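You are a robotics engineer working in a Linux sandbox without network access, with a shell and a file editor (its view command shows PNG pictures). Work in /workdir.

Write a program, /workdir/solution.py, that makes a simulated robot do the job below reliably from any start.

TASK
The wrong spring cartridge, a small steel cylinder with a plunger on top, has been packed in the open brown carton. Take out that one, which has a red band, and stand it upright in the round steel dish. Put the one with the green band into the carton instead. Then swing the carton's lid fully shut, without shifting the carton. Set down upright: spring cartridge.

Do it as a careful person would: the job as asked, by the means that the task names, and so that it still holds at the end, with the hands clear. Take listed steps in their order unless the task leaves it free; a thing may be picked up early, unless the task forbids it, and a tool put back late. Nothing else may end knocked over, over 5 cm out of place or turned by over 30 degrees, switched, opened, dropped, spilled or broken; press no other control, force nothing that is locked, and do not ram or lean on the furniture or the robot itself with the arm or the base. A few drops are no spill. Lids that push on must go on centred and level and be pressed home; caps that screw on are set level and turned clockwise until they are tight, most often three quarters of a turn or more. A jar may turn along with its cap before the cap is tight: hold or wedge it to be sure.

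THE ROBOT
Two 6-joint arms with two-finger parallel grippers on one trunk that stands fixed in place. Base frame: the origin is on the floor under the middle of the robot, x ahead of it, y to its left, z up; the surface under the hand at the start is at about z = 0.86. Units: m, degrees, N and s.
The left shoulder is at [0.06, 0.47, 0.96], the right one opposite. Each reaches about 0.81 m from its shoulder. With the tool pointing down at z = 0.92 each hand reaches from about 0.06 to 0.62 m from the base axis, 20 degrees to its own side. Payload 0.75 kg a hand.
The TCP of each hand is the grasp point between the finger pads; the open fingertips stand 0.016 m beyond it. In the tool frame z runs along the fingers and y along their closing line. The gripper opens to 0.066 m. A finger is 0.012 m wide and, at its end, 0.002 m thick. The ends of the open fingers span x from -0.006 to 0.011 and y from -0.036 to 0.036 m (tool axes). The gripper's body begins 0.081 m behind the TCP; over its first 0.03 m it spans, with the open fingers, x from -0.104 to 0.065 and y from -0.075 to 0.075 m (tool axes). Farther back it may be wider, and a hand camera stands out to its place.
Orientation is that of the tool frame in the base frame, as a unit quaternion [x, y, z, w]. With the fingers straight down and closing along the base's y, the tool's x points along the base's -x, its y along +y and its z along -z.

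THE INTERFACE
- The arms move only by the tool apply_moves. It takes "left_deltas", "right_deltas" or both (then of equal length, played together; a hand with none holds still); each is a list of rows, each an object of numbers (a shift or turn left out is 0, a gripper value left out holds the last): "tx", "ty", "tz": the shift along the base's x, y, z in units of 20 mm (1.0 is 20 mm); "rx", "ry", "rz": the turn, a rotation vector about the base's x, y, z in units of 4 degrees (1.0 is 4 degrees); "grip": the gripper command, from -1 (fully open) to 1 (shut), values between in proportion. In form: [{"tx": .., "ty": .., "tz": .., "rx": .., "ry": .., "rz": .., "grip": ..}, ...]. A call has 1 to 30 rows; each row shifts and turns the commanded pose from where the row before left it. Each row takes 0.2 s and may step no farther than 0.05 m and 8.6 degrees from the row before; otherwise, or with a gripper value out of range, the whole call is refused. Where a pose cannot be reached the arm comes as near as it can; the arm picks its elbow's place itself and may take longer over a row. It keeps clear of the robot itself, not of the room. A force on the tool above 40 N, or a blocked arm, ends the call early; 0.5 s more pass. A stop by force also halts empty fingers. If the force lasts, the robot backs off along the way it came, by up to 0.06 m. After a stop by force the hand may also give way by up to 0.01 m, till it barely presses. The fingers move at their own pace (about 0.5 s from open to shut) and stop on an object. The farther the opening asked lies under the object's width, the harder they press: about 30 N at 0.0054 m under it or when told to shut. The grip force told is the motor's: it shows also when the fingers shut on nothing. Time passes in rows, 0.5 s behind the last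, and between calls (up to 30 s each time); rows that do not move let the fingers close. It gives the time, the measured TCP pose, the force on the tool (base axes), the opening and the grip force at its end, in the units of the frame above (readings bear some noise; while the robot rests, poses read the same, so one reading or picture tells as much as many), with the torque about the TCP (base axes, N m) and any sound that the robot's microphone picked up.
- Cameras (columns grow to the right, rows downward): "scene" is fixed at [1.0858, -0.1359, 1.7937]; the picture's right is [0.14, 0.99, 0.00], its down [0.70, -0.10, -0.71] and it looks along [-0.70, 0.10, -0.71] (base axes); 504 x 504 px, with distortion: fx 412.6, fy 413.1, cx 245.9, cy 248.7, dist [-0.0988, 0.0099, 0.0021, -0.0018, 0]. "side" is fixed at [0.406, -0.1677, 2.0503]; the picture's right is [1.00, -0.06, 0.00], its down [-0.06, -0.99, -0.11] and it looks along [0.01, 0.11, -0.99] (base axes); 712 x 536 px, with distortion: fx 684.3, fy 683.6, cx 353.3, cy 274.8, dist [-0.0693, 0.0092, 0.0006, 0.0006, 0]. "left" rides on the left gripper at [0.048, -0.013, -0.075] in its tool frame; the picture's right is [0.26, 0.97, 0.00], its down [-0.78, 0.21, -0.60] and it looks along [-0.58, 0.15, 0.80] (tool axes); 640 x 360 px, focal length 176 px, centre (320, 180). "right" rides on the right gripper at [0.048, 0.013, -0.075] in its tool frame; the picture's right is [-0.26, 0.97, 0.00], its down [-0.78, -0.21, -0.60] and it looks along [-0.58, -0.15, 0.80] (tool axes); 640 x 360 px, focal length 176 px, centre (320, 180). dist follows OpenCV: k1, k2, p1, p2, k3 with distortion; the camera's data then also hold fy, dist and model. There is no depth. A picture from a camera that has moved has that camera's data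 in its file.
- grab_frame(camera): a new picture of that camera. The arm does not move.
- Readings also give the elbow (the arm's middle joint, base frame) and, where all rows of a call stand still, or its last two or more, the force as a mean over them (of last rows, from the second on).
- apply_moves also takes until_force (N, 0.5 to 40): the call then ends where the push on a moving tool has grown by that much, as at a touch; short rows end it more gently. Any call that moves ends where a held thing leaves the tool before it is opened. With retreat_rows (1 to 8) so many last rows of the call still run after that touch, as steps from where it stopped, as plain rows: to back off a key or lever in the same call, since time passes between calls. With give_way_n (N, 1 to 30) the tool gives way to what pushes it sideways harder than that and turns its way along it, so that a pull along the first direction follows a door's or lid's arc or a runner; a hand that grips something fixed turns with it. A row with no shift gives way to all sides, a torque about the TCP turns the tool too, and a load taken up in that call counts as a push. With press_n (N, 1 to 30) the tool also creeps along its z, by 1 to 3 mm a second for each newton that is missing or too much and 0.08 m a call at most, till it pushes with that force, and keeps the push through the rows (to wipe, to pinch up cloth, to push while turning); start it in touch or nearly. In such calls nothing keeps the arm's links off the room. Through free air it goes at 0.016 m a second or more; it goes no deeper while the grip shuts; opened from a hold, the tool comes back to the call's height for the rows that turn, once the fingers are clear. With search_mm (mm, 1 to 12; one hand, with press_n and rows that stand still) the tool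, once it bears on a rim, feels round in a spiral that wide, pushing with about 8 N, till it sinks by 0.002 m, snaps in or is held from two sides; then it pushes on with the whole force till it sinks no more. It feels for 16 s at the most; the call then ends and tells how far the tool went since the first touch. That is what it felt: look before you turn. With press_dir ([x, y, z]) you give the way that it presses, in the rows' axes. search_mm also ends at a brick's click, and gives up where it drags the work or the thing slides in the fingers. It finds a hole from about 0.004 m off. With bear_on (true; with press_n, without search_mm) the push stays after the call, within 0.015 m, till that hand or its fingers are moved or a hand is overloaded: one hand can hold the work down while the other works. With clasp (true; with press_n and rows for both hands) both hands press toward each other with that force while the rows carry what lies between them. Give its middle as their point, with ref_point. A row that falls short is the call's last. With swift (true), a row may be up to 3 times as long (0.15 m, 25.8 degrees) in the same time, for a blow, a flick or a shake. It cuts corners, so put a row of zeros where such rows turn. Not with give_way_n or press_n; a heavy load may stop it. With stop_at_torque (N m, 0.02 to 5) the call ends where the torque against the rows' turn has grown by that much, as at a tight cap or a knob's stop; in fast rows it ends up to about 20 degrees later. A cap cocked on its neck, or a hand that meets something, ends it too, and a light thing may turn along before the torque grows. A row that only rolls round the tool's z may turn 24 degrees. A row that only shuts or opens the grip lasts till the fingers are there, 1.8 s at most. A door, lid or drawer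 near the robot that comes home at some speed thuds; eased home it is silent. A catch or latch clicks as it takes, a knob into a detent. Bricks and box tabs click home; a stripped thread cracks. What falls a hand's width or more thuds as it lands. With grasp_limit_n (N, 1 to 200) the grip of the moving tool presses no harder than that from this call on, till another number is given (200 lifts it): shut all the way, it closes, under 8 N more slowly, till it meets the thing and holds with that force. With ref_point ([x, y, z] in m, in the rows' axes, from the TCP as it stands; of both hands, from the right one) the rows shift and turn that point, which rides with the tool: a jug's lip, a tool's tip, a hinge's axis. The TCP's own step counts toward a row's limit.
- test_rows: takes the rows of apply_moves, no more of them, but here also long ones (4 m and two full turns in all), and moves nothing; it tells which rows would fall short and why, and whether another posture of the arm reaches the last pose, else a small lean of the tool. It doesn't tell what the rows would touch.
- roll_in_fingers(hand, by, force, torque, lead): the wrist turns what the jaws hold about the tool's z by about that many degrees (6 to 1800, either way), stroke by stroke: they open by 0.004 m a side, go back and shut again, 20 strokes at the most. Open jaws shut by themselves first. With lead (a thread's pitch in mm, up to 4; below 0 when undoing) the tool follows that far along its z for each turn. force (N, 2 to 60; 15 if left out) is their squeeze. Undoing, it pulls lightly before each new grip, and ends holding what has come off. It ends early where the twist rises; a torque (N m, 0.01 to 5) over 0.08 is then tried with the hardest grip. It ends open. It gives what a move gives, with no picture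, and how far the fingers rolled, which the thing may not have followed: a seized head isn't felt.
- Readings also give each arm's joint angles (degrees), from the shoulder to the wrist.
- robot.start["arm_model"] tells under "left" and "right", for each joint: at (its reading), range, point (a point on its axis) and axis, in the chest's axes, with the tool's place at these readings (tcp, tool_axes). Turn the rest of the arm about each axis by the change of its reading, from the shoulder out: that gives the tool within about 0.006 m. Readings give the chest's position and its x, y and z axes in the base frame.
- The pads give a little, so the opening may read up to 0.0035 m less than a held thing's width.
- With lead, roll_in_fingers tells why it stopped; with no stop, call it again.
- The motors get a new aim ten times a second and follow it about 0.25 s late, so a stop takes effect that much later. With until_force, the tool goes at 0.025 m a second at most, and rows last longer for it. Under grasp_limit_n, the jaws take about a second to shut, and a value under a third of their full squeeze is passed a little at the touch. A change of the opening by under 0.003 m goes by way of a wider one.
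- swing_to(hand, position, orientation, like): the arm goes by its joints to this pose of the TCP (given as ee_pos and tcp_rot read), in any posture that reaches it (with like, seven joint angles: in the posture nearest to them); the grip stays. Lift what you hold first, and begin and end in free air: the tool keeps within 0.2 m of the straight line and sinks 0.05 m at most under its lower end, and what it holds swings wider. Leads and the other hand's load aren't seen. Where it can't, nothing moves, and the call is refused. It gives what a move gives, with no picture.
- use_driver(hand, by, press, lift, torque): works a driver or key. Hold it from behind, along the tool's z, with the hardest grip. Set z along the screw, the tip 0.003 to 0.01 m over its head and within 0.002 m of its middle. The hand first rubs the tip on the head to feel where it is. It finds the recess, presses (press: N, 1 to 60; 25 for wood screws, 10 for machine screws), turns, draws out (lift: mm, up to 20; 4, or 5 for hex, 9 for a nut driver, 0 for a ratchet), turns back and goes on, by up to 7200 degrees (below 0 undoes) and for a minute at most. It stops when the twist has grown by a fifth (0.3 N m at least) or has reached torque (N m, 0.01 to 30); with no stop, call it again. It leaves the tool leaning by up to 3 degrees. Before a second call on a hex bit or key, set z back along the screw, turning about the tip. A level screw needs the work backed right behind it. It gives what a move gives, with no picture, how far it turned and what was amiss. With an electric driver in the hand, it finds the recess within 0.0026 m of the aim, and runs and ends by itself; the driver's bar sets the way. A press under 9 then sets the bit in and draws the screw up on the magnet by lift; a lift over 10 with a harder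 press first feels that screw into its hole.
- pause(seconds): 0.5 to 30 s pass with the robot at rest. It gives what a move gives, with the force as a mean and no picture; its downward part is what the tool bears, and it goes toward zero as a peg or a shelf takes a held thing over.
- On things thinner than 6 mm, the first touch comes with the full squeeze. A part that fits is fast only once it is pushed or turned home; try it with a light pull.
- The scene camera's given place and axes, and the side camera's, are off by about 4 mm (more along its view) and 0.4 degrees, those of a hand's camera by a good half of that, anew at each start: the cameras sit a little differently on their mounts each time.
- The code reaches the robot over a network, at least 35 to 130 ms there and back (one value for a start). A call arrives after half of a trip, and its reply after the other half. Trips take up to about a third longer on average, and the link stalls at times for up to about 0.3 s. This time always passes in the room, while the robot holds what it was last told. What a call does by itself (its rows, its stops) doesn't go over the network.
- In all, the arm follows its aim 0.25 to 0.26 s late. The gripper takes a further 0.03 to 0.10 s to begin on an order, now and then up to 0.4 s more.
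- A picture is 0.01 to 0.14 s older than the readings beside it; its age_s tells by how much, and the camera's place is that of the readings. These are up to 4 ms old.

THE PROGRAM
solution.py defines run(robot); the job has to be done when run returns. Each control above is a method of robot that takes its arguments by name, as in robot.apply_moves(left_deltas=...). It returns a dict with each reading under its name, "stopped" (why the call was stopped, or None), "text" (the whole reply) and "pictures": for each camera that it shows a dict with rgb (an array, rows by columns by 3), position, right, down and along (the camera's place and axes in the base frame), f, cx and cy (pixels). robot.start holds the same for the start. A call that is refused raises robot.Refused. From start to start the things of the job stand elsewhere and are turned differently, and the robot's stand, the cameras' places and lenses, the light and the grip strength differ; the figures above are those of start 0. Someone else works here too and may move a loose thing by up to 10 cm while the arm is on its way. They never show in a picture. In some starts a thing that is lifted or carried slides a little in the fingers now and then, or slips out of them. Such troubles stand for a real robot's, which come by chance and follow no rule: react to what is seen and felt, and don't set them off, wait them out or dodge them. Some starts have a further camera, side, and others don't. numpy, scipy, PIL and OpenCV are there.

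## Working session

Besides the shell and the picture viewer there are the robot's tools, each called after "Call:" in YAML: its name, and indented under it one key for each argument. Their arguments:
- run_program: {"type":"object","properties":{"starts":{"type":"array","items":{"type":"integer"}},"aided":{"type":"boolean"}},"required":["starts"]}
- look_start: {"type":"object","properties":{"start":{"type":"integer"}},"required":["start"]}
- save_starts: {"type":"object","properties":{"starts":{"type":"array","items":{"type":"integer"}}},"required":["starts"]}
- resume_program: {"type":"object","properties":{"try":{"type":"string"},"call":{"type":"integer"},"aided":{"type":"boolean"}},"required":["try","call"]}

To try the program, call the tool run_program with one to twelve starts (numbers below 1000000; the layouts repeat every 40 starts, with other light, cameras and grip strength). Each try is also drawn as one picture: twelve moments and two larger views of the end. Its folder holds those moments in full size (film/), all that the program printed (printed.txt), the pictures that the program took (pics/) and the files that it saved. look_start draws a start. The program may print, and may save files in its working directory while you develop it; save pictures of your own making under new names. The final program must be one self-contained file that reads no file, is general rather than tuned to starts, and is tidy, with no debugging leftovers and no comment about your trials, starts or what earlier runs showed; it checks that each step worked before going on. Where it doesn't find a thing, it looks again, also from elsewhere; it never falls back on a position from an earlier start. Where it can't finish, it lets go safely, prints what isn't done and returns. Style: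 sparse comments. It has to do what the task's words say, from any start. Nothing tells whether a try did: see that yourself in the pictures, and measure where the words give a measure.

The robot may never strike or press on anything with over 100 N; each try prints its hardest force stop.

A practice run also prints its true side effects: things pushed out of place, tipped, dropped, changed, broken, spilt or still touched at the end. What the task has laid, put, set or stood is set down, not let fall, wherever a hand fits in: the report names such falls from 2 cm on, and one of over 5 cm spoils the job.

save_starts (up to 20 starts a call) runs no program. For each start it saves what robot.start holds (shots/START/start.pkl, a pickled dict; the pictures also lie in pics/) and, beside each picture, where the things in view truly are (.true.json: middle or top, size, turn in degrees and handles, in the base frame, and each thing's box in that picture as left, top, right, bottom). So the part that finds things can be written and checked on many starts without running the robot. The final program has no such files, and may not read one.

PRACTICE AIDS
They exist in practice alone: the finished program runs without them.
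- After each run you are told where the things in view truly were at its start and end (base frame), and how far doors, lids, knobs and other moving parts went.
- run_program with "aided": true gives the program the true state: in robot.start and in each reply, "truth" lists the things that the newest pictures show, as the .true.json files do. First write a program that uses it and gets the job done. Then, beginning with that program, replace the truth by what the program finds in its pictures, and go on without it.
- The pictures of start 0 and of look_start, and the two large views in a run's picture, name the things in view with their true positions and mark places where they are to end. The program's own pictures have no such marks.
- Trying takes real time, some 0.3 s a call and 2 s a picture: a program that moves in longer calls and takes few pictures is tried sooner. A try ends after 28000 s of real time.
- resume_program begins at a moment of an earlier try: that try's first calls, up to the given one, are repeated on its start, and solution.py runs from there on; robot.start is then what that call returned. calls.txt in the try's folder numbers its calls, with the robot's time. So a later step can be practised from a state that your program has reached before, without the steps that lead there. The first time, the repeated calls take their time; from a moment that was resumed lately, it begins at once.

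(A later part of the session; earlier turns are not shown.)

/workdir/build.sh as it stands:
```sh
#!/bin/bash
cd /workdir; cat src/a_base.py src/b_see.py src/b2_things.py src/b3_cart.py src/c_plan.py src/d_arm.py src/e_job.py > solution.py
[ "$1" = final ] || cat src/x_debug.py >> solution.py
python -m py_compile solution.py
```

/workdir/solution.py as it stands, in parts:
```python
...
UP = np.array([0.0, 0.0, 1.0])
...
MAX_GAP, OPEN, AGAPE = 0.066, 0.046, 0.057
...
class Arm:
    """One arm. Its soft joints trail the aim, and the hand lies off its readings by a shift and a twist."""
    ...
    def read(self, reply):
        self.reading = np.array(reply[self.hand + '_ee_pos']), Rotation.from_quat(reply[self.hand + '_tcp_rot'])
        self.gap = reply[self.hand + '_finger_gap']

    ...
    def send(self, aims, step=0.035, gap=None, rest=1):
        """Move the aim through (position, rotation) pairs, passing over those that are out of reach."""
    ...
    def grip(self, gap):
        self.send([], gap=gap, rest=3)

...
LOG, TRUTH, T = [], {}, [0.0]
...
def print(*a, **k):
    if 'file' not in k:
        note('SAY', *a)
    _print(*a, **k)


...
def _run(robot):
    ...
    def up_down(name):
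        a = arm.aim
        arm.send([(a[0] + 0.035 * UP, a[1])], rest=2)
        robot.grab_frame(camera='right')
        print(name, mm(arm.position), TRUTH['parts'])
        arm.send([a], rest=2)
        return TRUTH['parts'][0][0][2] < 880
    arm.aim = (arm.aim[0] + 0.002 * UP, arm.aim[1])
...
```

Call:
resume_program:
  try: "046_start646"
  call: 111
  aided: true

```text
start 646: the program ran to its end; ended at 167 s after 7 calls; force stops 0; side effects: spring cartridge tipped; spring cartridge plunger is still touched; picture: runs/047_start646/film.png
truly, at the start (base frame, m): spring cartridge middle [0.45, -0.049, 0.876], turned -90.0 degrees; dish top [0.421, -0.332, 0.874], turned -159.0 degrees; spring cartridge middle [0.282, -0.134, 0.873], turned 150.0 degrees; parts carton middle [0.45, -0.05, 0.916], turned 0.0 degrees; carton lid middle [0.45, 0.061, 1.054], turned to 110.1 degrees (shut 0.0, open 175.0); steel parts dish middle [0.421, -0.332, 0.881], turned -159.0 degrees; tare key middle [0.52, 0.446, 0.888], slid to -0.0 (shut 0.0, open 0.002); sample key middle [0.52, 0.42, 0.888], slid to -0.0 (shut 0.0, open 0.002); gauge zero key middle [0.579, 0.285, 0.985], slid to -0.0 (shut 0.0, open 0.002); gauge spindle middle [0.589, 0.285, 0.998], slid to -0.0 (shut 0.0, open 0.03); tester power switch middle [0.528, 0.62, 0.895], turned to -35.0 degrees (shut -35.0, open 35.0); lifting lever middle [0.579, 0.221, 1.044], turned to 0.0 degrees (shut 0.0, open 30.0); counting scale middle [0.61, 0.47, 0.886], turned -90.0 degrees; carton tuck flap middle [0.45, 0.077, 1.128], turned to -4.0 degrees (shut -4.0, open 35.0); cartridge plunger middle [0.282, -0.134, 0.892], slid to -0.0 (shut 0.0, open 0.009); bagged timing belt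 middle [0.62, -0.43, 0.865], turned 16.0 degrees
truly, at the end (base frame, m): spring cartridge middle [0.298, -0.374, 0.874], turned -92.0 degrees; dish top [0.421, -0.332, 0.874], turned -159.0 degrees; spring cartridge middle [0.282, -0.134, 0.873], turned 150.0 degrees; parts carton middle [0.449, -0.044, 0.916], turned 2.0 degrees; carton lid middle [0.446, 0.067, 1.054], turned to 109.9 degrees (shut 0.0, open 175.0); cartridge plunger middle [0.317, -0.375, 0.873], slid to -0.0 (shut 0.0, open 0.009); steel parts dish middle [0.421, -0.332, 0.881], turned -159.0 degrees; cartridge plunger middle [0.282, -0.134, 0.892], slid to -0.0 (shut 0.0, open 0.009); bagged timing belt middle [0.616, -0.358, 0.867], turned -11.0 degrees; bagged timing belt middle [0.62, -0.43, 0.865], turned 16.0 degrees; tare key middle [0.52, 0.446, 0.888], slid to -0.0 (shut 0.0, open 0.002); sample key middle [0.52, 0.42, 0.888], slid to -0.0 (shut 0.0, open 0.002); short adjusting bolt middle [0.64, -0.29, 0.863], turned -112.0 degrees; hex spring post middle [0.646, -0.296, 0.863], turned -109.0 degrees; socket screw middle [0.652, -0.29, 0.865], turned 71.0 degrees; socket screw middle [0.657, -0.302, 0.862], turned 83.0 degrees
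truly, parts that move: carton lid turns from 0 (shut) to 175 (open) degrees: 110.1 at the start, 109.8 to 110.1 on the way, 109.9 at the end; tare key slides from 0 (shut) to 2 (open) mm: -0 at the start, -0 to -0 on the way, -0 at the end; sample key slides from 0 (shut) to 2 (open) mm: -0 at the start, -0 to -0 on the way, -0 at the end; gauge zero key slides from 0 (shut) to 2 (open) mm: -0 at the start, -0 to -0 on the way, -0 at the end; gauge spindle slides from 0 (shut) to 30 (open) mm: -0 at the start, -0 to -0 on the way, -0 at the end; tester power switch turns from -35 (shut) to 35 (open) degrees: -35 at the start, -35 to -35 on the way, -35 at the end; lifting lever turns from 0 (shut) to 30 (open) degrees: 0 at the start, 0 to 0 on the way, 0 at the end; carton tuck flap turns from -4 (shut) to 35 (open) degrees: -4 at the start, -4 to -4 on the way, -4 at the end
none [ 286 -372  900] [([294, -377, 897], 95), ([282, -134, 873], 0)]
```

```bash
cd /workdir && python - <<'E'
s=open('solution.py').read()
s=s.replace("""        arm.send([a], rest=2)
        return TRUTH['parts'][0][0][2] < 880""","""        free = TRUTH['parts'][0][0][2] < 880
        if not free: arm.send([a], rest=2)
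        return free""")
open('solution.py','w').write(s)
E
```

```text
(no output)
```

Call:
resume_program:
  try: "046_start646"
  call: 111
  aided: true

```text
start 646: the program ran to its end; ended at 180 s after 16 calls; force stops 1, the hardest at 50 N; side effects: spring cartridge tipped; spring cartridge plunger is still touched; picture: runs/048_start646/film.png
truly, at the start (base frame, m): spring cartridge middle [0.45, -0.049, 0.876], turned -90.0 degrees; dish top [0.421, -0.332, 0.874], turned -159.0 degrees; spring cartridge middle [0.282, -0.134, 0.873], turned 150.0 degrees; parts carton middle [0.45, -0.05, 0.916], turned 0.0 degrees; carton lid middle [0.45, 0.061, 1.054], turned to 110.1 degrees (shut 0.0, open 175.0); steel parts dish middle [0.421, -0.332, 0.881], turned -159.0 degrees; tare key middle [0.52, 0.446, 0.888], slid to -0.0 (shut 0.0, open 0.002); sample key middle [0.52, 0.42, 0.888], slid to -0.0 (shut 0.0, open 0.002); gauge zero key middle [0.579, 0.285, 0.985], slid to -0.0 (shut 0.0, open 0.002); gauge spindle middle [0.589, 0.285, 0.998], slid to -0.0 (shut 0.0, open 0.03); tester power switch middle [0.528, 0.62, 0.895], turned to -35.0 degrees (shut -35.0, open 35.0); lifting lever middle [0.579, 0.221, 1.044], turned to 0.0 degrees (shut 0.0, open 30.0); counting scale middle [0.61, 0.47, 0.886], turned -90.0 degrees; carton tuck flap middle [0.45, 0.077, 1.128], turned to -4.0 degrees (shut -4.0, open 35.0); cartridge plunger middle [0.282, -0.134, 0.892], slid to -0.0 (shut 0.0, open 0.009); bagged timing belt middle [0.62, -0.43, 0.865], turned 16.0 degrees
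truly, at the end (base frame, m): spring cartridge middle [0.296, -0.375, 0.884], turned -92.0 degrees; dish top [0.421, -0.332, 0.874], turned -159.0 degrees; spring cartridge middle [0.282, -0.134, 0.873], turned 150.0 degrees; parts carton middle [0.449, -0.044, 0.916], turned 2.0 degrees; carton lid middle [0.446, 0.067, 1.054], turned to 109.9 degrees (shut 0.0, open 175.0); cartridge plunger middle [0.315, -0.376, 0.884], slid to -0.0 (shut 0.0, open 0.009); steel parts dish middle [0.421, -0.332, 0.881], turned -159.0 degrees; cartridge plunger middle [0.282, -0.134, 0.892], slid to -0.0 (shut 0.0, open 0.009); bagged timing belt middle [0.616, -0.358, 0.867], turned -11.0 degrees; bagged timing belt middle [0.62, -0.43, 0.865], turned 16.0 degrees; tare key middle [0.52, 0.446, 0.888], slid to -0.0 (shut 0.0, open 0.002); sample key middle [0.52, 0.42, 0.888], slid to -0.0 (shut 0.0, open 0.002); short adjusting bolt middle [0.64, -0.29, 0.863], turned -112.0 degrees; hex spring post middle [0.646, -0.296, 0.863], turned -109.0 degrees; socket screw middle [0.652, -0.29, 0.865], turned 71.0 degrees; socket screw middle [0.657, -0.302, 0.862], turned 83.0 degrees
truly, parts that move: carton lid turns from 0 (shut) to 175 (open) degrees: 110.1 at the start, 109.9 to 110.1 on the way, 109.9 at the end; tare key slides from 0 (shut) to 2 (open) mm: -0 at the start, -0 to -0 on the way, -0 at the end; sample key slides from 0 (shut) to 2 (open) mm: -0 at the start, -0 to -0 on the way, -0 at the end; gauge zero key slides from 0 (shut) to 2 (open) mm: -0 at the start, -0 to -0 on the way, -0 at the end; gauge spindle slides from 0 (shut) to 30 (open) mm: -0 at the start, -0 to -0 on the way, -0 at the end; tester power switch turns from -35 (shut) to 35 (open) degrees: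 -35 at the start, -35 to -35 on the way, -35 at the end; lifting lever turns from 0 (shut) to 30 (open) degrees: 0 at the start, 0 to 0 on the way, 0 at the end; carton tuck flap turns from -4 (shut) to 35 (open) degrees: -4 at the start, -4 to -4 on the way, -4 at the end
none [ 286 -372  900] [([295, -378, 897], 95), ([282, -134, 873], 0)]
x12 [ 287 -373  899] [([295, -378, 897], 95), ([282, -134, 873], 0)]
z15 [ 285 -374  899] [([293, -379, 896], 95), ([282, -134, 873], 0)]
reply['stopped'])
    ~~~~~~~~~~^^^^^^^^^^^^^^^^^^
  File "solution.py", line 770, in check
    raise Setback(stopped)
<run_path>.Setback: stopped in row 3 (right hand): the force on the tool passed its limit at 50 N (the readings are from after the stop); the commanded pose is now the measured one
```

```bash
cd /workdir && ./build.sh && cat >> solution.py <<'E'


def _run(robot):
    arm = Arm(robot, 'right')
    for limit in (6, 10, 15, 22, 200):
        r = robot.apply_moves(right_deltas=[{'grip': 1.0}] + [{'tx': 0.0}] * 3, grasp_limit_n=limit); arm.read(r)
        a = arm.aim
        arm.send([(a[0] + 0.04 * UP, a[1])], rest=2)
        robot.grab_frame(camera='right')
        print(limit, 'held', arm.gap, r['right_gripper_force'], TRUTH['parts'][0], end=' ')
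        arm.send([a], rest=8, step=0.008)
        arm.grip(AGAPE)
        arm.send([(a[0] + 0.04 * UP, a[1])], rest=2)
        robot.grab_frame(camera='right')
        print('after', TRUTH['parts'][0])
        arm.send([a], rest=2, step=0.008)
E
```

```text
(no output)
```

Call:
resume_program:
  try: "046_start646"
  call: 78
  aided: true

```text
start 646: the program ran to its end; ended at 182 s after 44 calls; force stops 0; side effects: spring cartridge tipped; carton is still touched; spring cartridge was dropped, not set down; spring cartridge was let fall 12 cm into its place; picture: runs/049_start646/film.png
truly, at the start (base frame, m): spring cartridge middle [0.45, -0.049, 0.876], turned -90.0 degrees; dish top [0.421, -0.332, 0.874], turned -159.0 degrees; spring cartridge middle [0.282, -0.134, 0.873], turned 150.0 degrees; parts carton middle [0.45, -0.05, 0.916], turned 0.0 degrees; carton lid middle [0.45, 0.061, 1.054], turned to 110.1 degrees (shut 0.0, open 175.0); steel parts dish middle [0.421, -0.332, 0.881], turned -159.0 degrees; tare key middle [0.52, 0.446, 0.888], slid to -0.0 (shut 0.0, open 0.002); sample key middle [0.52, 0.42, 0.888], slid to -0.0 (shut 0.0, open 0.002); gauge zero key middle [0.579, 0.285, 0.985], slid to -0.0 (shut 0.0, open 0.002); gauge spindle middle [0.589, 0.285, 0.998], slid to -0.0 (shut 0.0, open 0.03); tester power switch middle [0.528, 0.62, 0.895], turned to -35.0 degrees (shut -35.0, open 35.0); lifting lever middle [0.579, 0.221, 1.044], turned to 0.0 degrees (shut 0.0, open 30.0); counting scale middle [0.61, 0.47, 0.886], turned -90.0 degrees; carton tuck flap middle [0.45, 0.077, 1.128], turned to -4.0 degrees (shut -4.0, open 35.0); cartridge plunger middle [0.282, -0.134, 0.892], slid to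 -0.0 (shut 0.0, open 0.009); bagged timing belt middle [0.62, -0.43, 0.865], turned 16.0 degrees
truly, at the end (base frame, m): spring cartridge middle [0.446, -0.012, 0.875], turned 90.0 degrees; dish top [0.421, -0.332, 0.874], turned -159.0 degrees; spring cartridge middle [0.282, -0.134, 0.873], turned 150.0 degrees; parts carton middle [0.466, -0.045, 0.916], turned 2.0 degrees; carton lid middle [0.463, 0.07, 1.052], turned to 112.9 degrees (shut 0.0, open 175.0); cartridge plunger middle [0.427, -0.013, 0.874], slid to -0.0 (shut 0.0, open 0.009); cartridge plunger middle [0.282, -0.134, 0.892], slid to -0.0 (shut 0.0, open 0.009); carton tuck flap middle [0.462, 0.089, 1.126], turned to -4.0 degrees (shut -4.0, open 35.0); bagged adjusting bolt middle [0.673, -0.188, 0.865], turned -7.0 degrees; bagged guide strips middle [0.706, -0.131, 0.864], turned 14.0 degrees; lifting lever middle [0.579, 0.221, 1.044], turned to 0.0 degrees (shut 0.0, open 30.0); bagged guide strips top middle [0.745, -0.119, 0.862], turned to 0.0 degrees (shut 0.0, open 70.0); socket screw middle [0.72, -0.168, 0.862], turned 157.0 degrees; long adjusting screw middle [0.658, -0.256, 0.866], turned -33.0 degrees; bagged adjusting bolt top middle [0.711, -0.191, 0.863], turned to 0.3 degrees (shut 0.0, open 70.0); gauge zero key middle [0.579, 0.285, 0.985], slid to -0.0 (shut 0.0, open 0.002)
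truly, parts that move: carton lid turns from 0 (shut) to 175 (open) degrees: 110.1 at the start, 109.8 to 112.9 on the way, 112.9 at the end; tare key slides from 0 (shut) to 2 (open) mm: -0 at the start, -0 to -0 on the way, -0 at the end; sample key slides from 0 (shut) to 2 (open) mm: -0 at the start, -0 to -0 on the way, -0 at the end; gauge zero key slides from 0 (shut) to 2 (open) mm: -0 at the start, -0 to -0 on the way, -0 at the end; gauge spindle slides from 0 (shut) to 30 (open) mm: -0 at the start, -0 to -0 on the way, -0 at the end; tester power switch turns from -35 (shut) to 35 (open) degrees: -35 at the start, -35 to -35 on the way, -35 at the end; lifting lever turns from 0 (shut) to 30 (open) degrees: 0 at the start, 0 to 0 on the way, 0 at the end; carton tuck flap turns from -4 (shut) to 35 (open) degrees: -4 at the start, -4 to -4 on the way, -4 at the end
6 held 0.0416 5.1 ([443, -5, 885], 94) after ([450, -2, 875], 95)
10 held 0.0375 8.2 ([442, -4, 885], 93) after ([447, -3, 875], 95)
15 held 0.0334 12.9 ([441, -5, 887], 88) after ([450, -5, 875], 96)
22 held 0.0306 18.1 ([439, -7, 887], 89) after ([451, -16, 875], 96)
200 held 0.0265 33.1 ([437, -15, 884], 94) after ([446, -12, 875], 95)
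```

```bash
cd /workdir && python br.py 46_641 250 510 | grep -v "  hand\|  route\|spots\|  at \|scene\|side" | cut -c1-150 | awk '!/cart \[/ || /fit 0\.[4-9]/' | head -90
```

```text
 255.0 #31 call 143 right {[([382, 7, 875], 95), ([240, -209, 873], 0)], [470, -150], [446, 55, 0.0], 112.6}
 255.0    cart [384   4 873] moved [-11  -3  -6] axis [-36. -44.  -6.] fit 0.73 red 0.56
 255.0 found red [383   4 874] [-6. -8. -1.] 0.73
 255.0    grasp right 0.0 -105 [384   7 883][61  0 -1]
 255.0    grasp left 0.0 -94 [381   7 883][-150   10   18]
 255.0    grasp right 0.0 -94 [384   7 883][61  0 -1]
 255.0    grasp left 0.0 -75 [385   8 882][ 46 -14  -7]
 255.0    grasp right 0.0 -52 [382   1 883][-90  -2  -6]
 255.0    grasp left 0.0 -34 [386   8 882][ 47 -13  -7]
 255.0    grasp left 0.0 -34 [386   8 882][ 47 -13  -7]
 255.0 choose ('l', 'body', 'lay', np.int64(-34))
 255.0 BEGIN pick
 263.3 grip 0.057 0.0571 [ 300  472 1156]
 263.3    grasp left 0.0 -34 [386   8 882][ 47 -13  -7]
 263.3    way [386   8 882][ 47 -13  -7] [ 410   28 1032][ 67  -4 -13] [-8 -6  1  8 17 20 20 20 20 20 20]
 263.3    way [398  38 978][24 28  0] [ 395   37 1023][24 28  0] [20 20 20 20]
 278.0 #32 call 150 left {[([382, 7, 875], 95), ([240, -209, 873], 0)], [470, -150], [446, 55, 0.0], 112.6}
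 278.0    cart [383   4 870] moved [ 0 -1 -4] axis [-38. -43.  -5.] fit 0.62 red 0.56
 278.0    grasp left 0.0 -27 [385   8 883][ 29 -10 -19]
 278.0    way [385   8 883][ 29 -10 -19] [ 409   35 1033][ 39   2 -13] [-4 -1  2 11 19 20 20 20 20 20 20]
 288.7 #33 call 158 left {[([382, 7, 875], 95), ([240, -209, 873], 0)], [470, -150], [446, 55, 0.0], 112.6}
 288.7    cart [382   6 873] moved [-1  2 -2] axis [-38. -42.  -8.] fit 0.7 red 0.56
 294.4 #34 call 163 left {[([382, 7, 875], 95), ([240, -209, 873], 0)], [470, -150], [446, 55, 0.0], 112.6}
 294.4    cart [381   6 872] moved [-2  0 -3] axis [-38. -42.  -7.] fit 0.77 red 0.58
 302.0    reach off 6 [-1  1 -6] [393  15 898][ 34  -7 -17]
 306.4    reach off 5 [3 0 4] [383  10 883][ 29 -10 -19]
 306.4 #35 call 174 left {[([381, 1, 875], 95), ([240, -209, 873], 0)], [470, -150], [445, 49, 0.0], 120.7}
 306.4    cart [377  -2 872] moved [-4 -7 -3] axis [-39. -41.  -4.] fit 0.78 red 0.5
 311.5    reach off 7 [-3 -4  5] [379   3 883][ 29 -10 -19]
 315.7    reach off 6 [-2 -2  5] [379   3 883][ 29 -10 -19]
 315.7 #36 call 183 left {[([371, -9, 875], 95), ([240, -209, 873], 0)], [470, -150], [436, 38, -1.0], 124.0}
 315.7    cart [368 -11 869] moved [ -9 -10  -6] axis [-38. -42.  -6.] fit 0.81 red 0.52
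 320.8    reach off 7 [4 0 6] [370  -7 883][ 29 -10 -19]
 324.9    reach off 6 [ 3 -1  6] [370  -7 883][ 29 -10 -19]
 324.9 #37 call 192 left {[([367, -17, 875], 95), ([240, -209, 873], 0)], [470, -150], [432, 31, -1.0], 125.8}
 324.9    cart [364 -19 868] moved [-4 -8 -7] axis [-39. -41.  -3.] fit 0.79 red 0.54
 329.9    reach off 6 [-1 -2  6] [365 -15 883][ 29 -10 -19]
 331.4 grip 0 0.0256 [359 -18 884]
 331.4 BEGIN put
 331.4    drop lay -64 [ 301 -112  878][-100   24    0]
 331.4    drop stand -23 [ 297 -119  886][-202  -49    0]
 331.4    drop lay -64 [ 301 -112  878][-100   24    0]
 331.4    drop stand -23 [ 297 -119  886][-202  -49    0]
 331.4    way [ 297 -119  886][-202  -49    0] [ 322 -119 1051][-207  -49    0] [20 20 20 20 20 20 20 20 20 20 20 20]
 331.4    way [365 -15 883][ 29 -10 -19] [ 389   13 1048][ 29   5 -15] [-12  -6  -2   3  12  20  20  20  20  20  20  20]
 337.2    reach off 10 [ 2  3 -9] [371 -12 898][ 29  -7 -19]
 339.3    !! stopped in row 3 (left hand): the held thing left the tool; the commanded pose is now the measured one []
 339.3 SAY Trying again: the cartridge slipped out of the fingers.
 339.3 BEGIN survey
 339.3    way [377 -12 914][ 29  -4 -20] [ 397    6 1034][ 44   2 -20] [-4  2 11 20 20 20 20 20 20]
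 356.5 !! short row 10 (row 10: joint 5 at its end (1 is at the shoulder); s
 359.9 carton [425  24] [  2.4 136. ] 0.75
 359.9 dish [ 468 -151] 0.86
 367.2 #40 call 221 right {[([386, -28, 875], 95), ([240, -209, 873], 0)], [470, -150], [428, 24, 3.0], 135.5}
 367.2    cart [387 -38 877] moved [ 10 -26  -2] axis [-50. -26.  -4.] fit 0.44 red 0.41
 367.2    cart [389 -37 874] moved [-13  -5  -5] axis [-51. -26.  -5.] fit 0.45 red 0.4
 367.2    cart [386 -38 879] moved [13  0  0] axis [-51. -26.  -3.] fit 0.43 red 0.4
 367.2 found red [389 -37 875] [-9. -5. -1.] 0.45
 367.2    grasp right 0.0 -71 [390 -33 883][ 24  -1 -21]
 367.2    grasp left 0.0 -103 [385 -33 883][-159    3   21]
 367.2    grasp right 0.0 -63 [390 -33 883][ 24  -1 -21]
 367.2    grasp left 0.0 -70 [389 -31 883][ 24   0 -21]
 367.2    grasp right 0.0 -17 [387 -40 884][-86   9  -8]
 367.2    grasp left 0.0 -20 [390 -31 883][  9   0 -19]
 367.2    grasp right 0.0 -17 [387 -40 884][-86   9  -8]
 367.2 choose ('r', 'body', 'lay', np.int64(-17))
 367.2 BEGIN pick
 376.1 grip 0.057 0.057 [ 324  -50 1041]
 376.1    grasp right 0.0 -17 [387 -40 884][-86   9  -8]
 376.1    way [387 -40 884][-86   9  -8] [ 385  -55 1034][-91  -3  -2] [ 6 10 19 20 20 20 20 20 20 20 20]
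 382.8 #41 call 225 right {[([386, -28, 875], 95), ([240, -209, 873], 0)], [470, -150], [428, 24, 3.0], 135.5}
 382.8    cart [370 -17 874] moved [-19  20  -1] axis [-49. -28.   2.] fit 0.57 red 0.6
 382.8    grasp right 0.0 -17 [368 -20 884][-87   5  -5]
 382.8    way [368 -20 884][-87   5  -5] [ 370  -47 1034][-87  -7  -1] [ 4  7 16 20 20 20 20 20 20 20 20]
 392.2 #42 call 232 right {[([386, -28, 875], 95), ([240, -209, 873], 0)], [470, -150], [428, 24, 3.0], 135.5}
 392.2    cart [373 -27 878] moved [  3 -10   3] axis [-52. -24.   3.] fit 0.53 red 0.63
 401.4 #43 call 240 right {[([384, -28, 875], 95), ([240, -209, 873], 0)], [470, -150], [427, 24, 3.0], 135.7}
 401.4    cart [381 -30 877] moved [ 7 -1  2] axis [-50. -27.  -6.] fit 0.62 red 0.68
 412.4    reach off 9 [1 1 9] [379 -33 884][-87   5  -5]
 412.4 SAY Trying again: the hand is held up.
 412.4 BEGIN survey
 412.4    way [379 -33 884][-87   5  -5] [ 380  -60 1034][-87  -4  -1] [-2  7 18 19 20 20 20 20 20 20 20]
 416.9    reach off 7 [ 0  1 -7] [378 -21 899][-87   2  -7]
 433.2 carton [424  30] [  1.5 138. ] 0.73
 433.2 dish [ 468 -151] 0.86
 440.5 #46 call 269 right {[([383, -22, 875], 96), ([240, -209, 873], 0)], [470, -150], [426, 30, 2.0], 137.4}
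 440.5    cart [381 -25 877] moved [ 0  5 -2] axis [-50. -28.  -6.] fit 0.55 red 0.47
 440.5 found red [382 -25 875] [-9. -5. -1.] 0.55
 440.5    grasp right 0.0 -81 [378 -23 884][214   0  24]
 440.5    grasp left 0.0 -98 [377 -18 884][-156    2   21]
```

```bash
cd /workdir && grep -n "def bare_spots" -A26 src/*.py | cut -d- -f3- | cut -c1-140; cat ed.py; python br.py 46_641 500 510 | cut -c1-150
```

```text
src/b3_cart.py:69:def bare_spots(views, world):
    """Places on the bench with nothing but wood round them, the barest first."""
    points = bench_grid(world, 0.005)
    from_dish = np.linalg.norm(points[:, :2] - world.dish, axis=1) - DISH_RADIUS
    bare = np.zeros(len(points), bool)
    for view in views:
        tones = view.sample(view.tones(), view.pixels(points[:, None]))[:, 0]
        seen = ~hidden_from(view, points, world.carton) & (from_dish > 0)
        wood = np.median(tones[seen & (from_dish < 0.06)], 0)
        bare |= seen & (np.abs(tones - wood) < (0.4, 0.07, 0.11)).all(1)
    bare &= (np.abs(carton_frame(points, world.carton))[:, :2] > (HX, HY)).any(1)
    room = 0.005 * cv2.distanceTransform(np.pad(as_map(points, np.uint8(bare)), 1), cv2.DIST_L2, 5)[1:-1, 1:-1].ravel()
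    return [points[i] for i in peaks(points, room, 24, 0.045) if room[i] > min(0.04, 0.8 * room.max())]


def cartridge_edges(eye):
    """The edges of a cartridge that an eye at this place (in its own frame) sees."""
    (foot, bottom, foot_top), (_, _, top), _, (head, _, head_top) = SHAPE
    corners = ring_points(foot / np.cos(np.pi / 6), 0, 6)[0]
    side = unit(np.cross(UP, eye))
    points, directions = joined(
        [ring_points(head, head_top, 18)] + [ring_points(BODY, z, 28) for z in (top, *BAND)]
        + [line_points(np.vstack([corners, corners[:1]]) + z * UP, 0.003) for z in (bottom, foot_top)]
        + [line_points([corner + bottom * UP, corner + foot_top * UP], 0.003) for corner in corners]
        + [line_points([s * r * side + z * UP for z in ends], 0.002) for r, *ends in SHAPE[1:3] for s in (-1, 1)])
    toward = unit(eye - points)
    rays = points[:, None] + np.arange(0.002, 0.05, 0.001)[:, None] * toward[:, None]
def sub(f,a,b,n=1):
    f='/workdir/src/'+f
    s=open(f).read();assert a in s,(f,a);open(f,'w').write(s.replace(a,b) if n==0 else s.replace(a,b,n))
def swap(f,a,b,new):
    f='/workdir/src/'+f
    s=open(f).read();i=s.index(a);j=s.index(b,i+1) if b else len(s);open(f,'w').write(s[:i]+new+s[j:])
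 500.3 #52 call 313 left {[([379, -35, 875], 95), ([240, -209, 873], 0)], [470, -150], [416, 22, 9.0], 175.0}
 500.3    at [376 -28 885] want [379 -26 882][ 37 -20 -15] dz 6 E [-2.   0.5 -6.2] gap 0.0562
 500.3    hand [ 3  5 -1] [-0.4 -0.1 -2.2] 0.93
 500.3    cart [374 -36 874] moved [-3 -5 -1] axis [-50. -27.  -6.] fit 0.78 red 0.65
 505.1    reach off 6 [4 2 4] [376 -31 882][ 37 -20 -15]
 506.6 grip 0 0.025 [380 -31 883]
 506.6 BEGIN put
 506.6    drop lay -38 [ 300 -164  883][-87  30   0]
 506.6    drop stand -34 [ 291 -159  879][-214  -50    0]
 506.6    drop lay -38 [ 300 -164  883][-87  30   0]
 506.6 SAY Giving up: there is no place to set the cartridge down.
 506.6 SAY ROUND 0 False tries 3 time 353 None [423, 19, 15.0] 175.0 [([381, -34, 875], 96), ([240, -209, 873], 0)]
 506.6    way [376 -31 882][ 37 -20 -15] [ 389  -11 1047][ 37 -14 -19] [-1  1  7 13 19 20 20 20 20 20 20 20]
```

View /workdir/runs/046_start641/pics/000_scene.png

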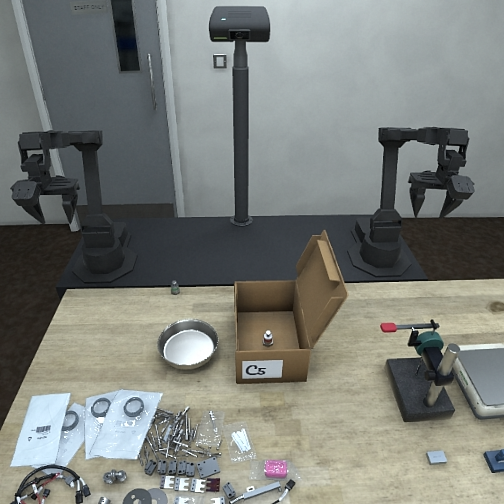

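```bash
cd /workdir && awk '($2>485 && $2<493) || ($2>517 && $2<522) || ($2>548 && $2<554)|| ($2>582 && $2<587)' runs/046_start640/moves.txt | cut -c1-130; grep -n "def bench_grid" -A8 src/*.py | cut -d- -f3-
```

```text
344 485.9 right 4 [ 290 -287  907] 0.0456 0.1 [0.7, 2.8, 7.4] [68.9, -3.9, 0.0, 142.4, -62.9, 56.9, 136.4] None {'parts': [([305, 
345 487.1 right 3 [ 290 -285  892] 0.0456 0.1 [-1.0, 3.4, 6.6] [68.8, -1.2, 0.0, 143.3, -65.6, 54.5, 140.1] None {'parts': [([305,
346 488.2 right 3 [ 291 -287  877] 0.0456 0.3 [-2.2, 4.3, 10.6] [68.6, 1.5, 0.0, 144.4, -68.4, 52.9, 144.6] None {'parts': [([305,
348 489.6 right 2 [ 292 -286  877] 0.0467 3.8 [-19.5, -15.9, 23.3] [68.4, 1.9, 0.0, 144.0, -68.2, 52.9, 143.7] None {'parts': [([3
349 490.6 right 2 [ 296 -283  877] 0.0467 3.4 [-20.4, -16.8, 24.4] [68.0, 2.8, 0.0, 142.9, -68.3, 53.2, 143.6] None {'parts': [([3
351 491.8 right 3 [ 298 -282  876] 0.0348 0.1 [3.8, 3.0, -1.3] [67.8, 3.2, 0.0, 142.7, -68.7, 53.0, 143.2] stopped in row 1 (right
369 518.0 right 3 [ 296 -289  893] 0.0462 0.0 [0.2, 2.2, 8.3] [60.8, -6.1, 0.0, 141.6, -54.2, 46.6, 124.4] None {'parts': [([305, 
370 519.2 right 3 [ 295 -290  878] 0.0467 1.7 [-5.1, 4.5, 17.6] [60.9, -3.9, 0.0, 143.4, -58.1, 44.1, 128.7] None {'parts': [([305
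372 520.5 right 2 [ 296 -290  878] 0.0475 3.6 [-19.8, -18.3, 26.8] [61.2, -3.1, 0.0, 142.8, -57.9, 45.0, 128.3] None {'parts': [([
373 521.4 right 2 [ 296 -288  878] 0.0508 0.0 [0.6, 2.5, 1.7] [61.4, -3.0, 0.0, 142.5, -57.7, 45.2, 128.0] stopped in row 2 (right
390 549.0 right 3 [ 290 -290  902] 0.0456 0.0 [1.0, 1.7, 7.6] [66.2, -5.3, 0.0, 142.0, -58.8, 53.8, -48.1] None {'parts': [([305, 
391 550.1 right 3 [ 288 -291  886] 0.0456 0.1 [1.5, 1.8, 6.3] [66.5, -2.5, 0.0, 143.3, -61.3, 51.8, -43.7] None {'parts': [([305, 
392 551.3 right 3 [ 288 -291  873] 0.0456 0.3 [1.1, 2.6, 8.2] [66.5, 0.2, 0.0, 144.0, -63.9, 50.2, -39.8] None {'parts': [([305, -
394 552.6 right 2 [ 289 -290  873] 0.0467 3.1 [-17.8, -16.3, 22.8] [66.7, 0.7, 0.0, 144.0, -64.7, 50.5, -39.4] None {'parts': [([3
395 553.7 right 2 [ 291 -286  873] 0.05 0.0 [0.6, -0.3, 1.5] [66.6, 1.1, 0.0, 143.3, -64.7, 50.5, -39.5] stopped in row 2 (right h
411 583.2 right 3 [ 294 -290  893] 0.0459 0.1 [1.4, 2.0, 7.7] [61.2, -6.0, 0.0, 141.7, -54.1, 47.2, 125.0] None {'parts': [([305, 
412 584.4 right 3 [ 295 -291  878] 0.0464 1.7 [-8.7, 3.1, 19.6] [61.1, -3.5, 0.0, 143.1, -57.8, 44.8, 129.0] None {'parts': [([305
414 586.1 right 2 [ 295 -289  879] 0.05 0.0 [-0.2, 0.9, -0.7] [61.6, -3.3, 0.0, 143.1, -58.8, 45.0, 129.7] stopped in row 2 (right
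src/b3_cart.py:42:def bench_grid(world, step):
    """Points over the stretch of bench before and beside the carton."""
    return grid(np.arange(0.17, 0.62, step), np.arange(-0.62, world.carton[1] + 0.15, step), [TABLE])


def as_map(points, values):
    return values.reshape(len(np.unique(points[:, 0])), -1)
```

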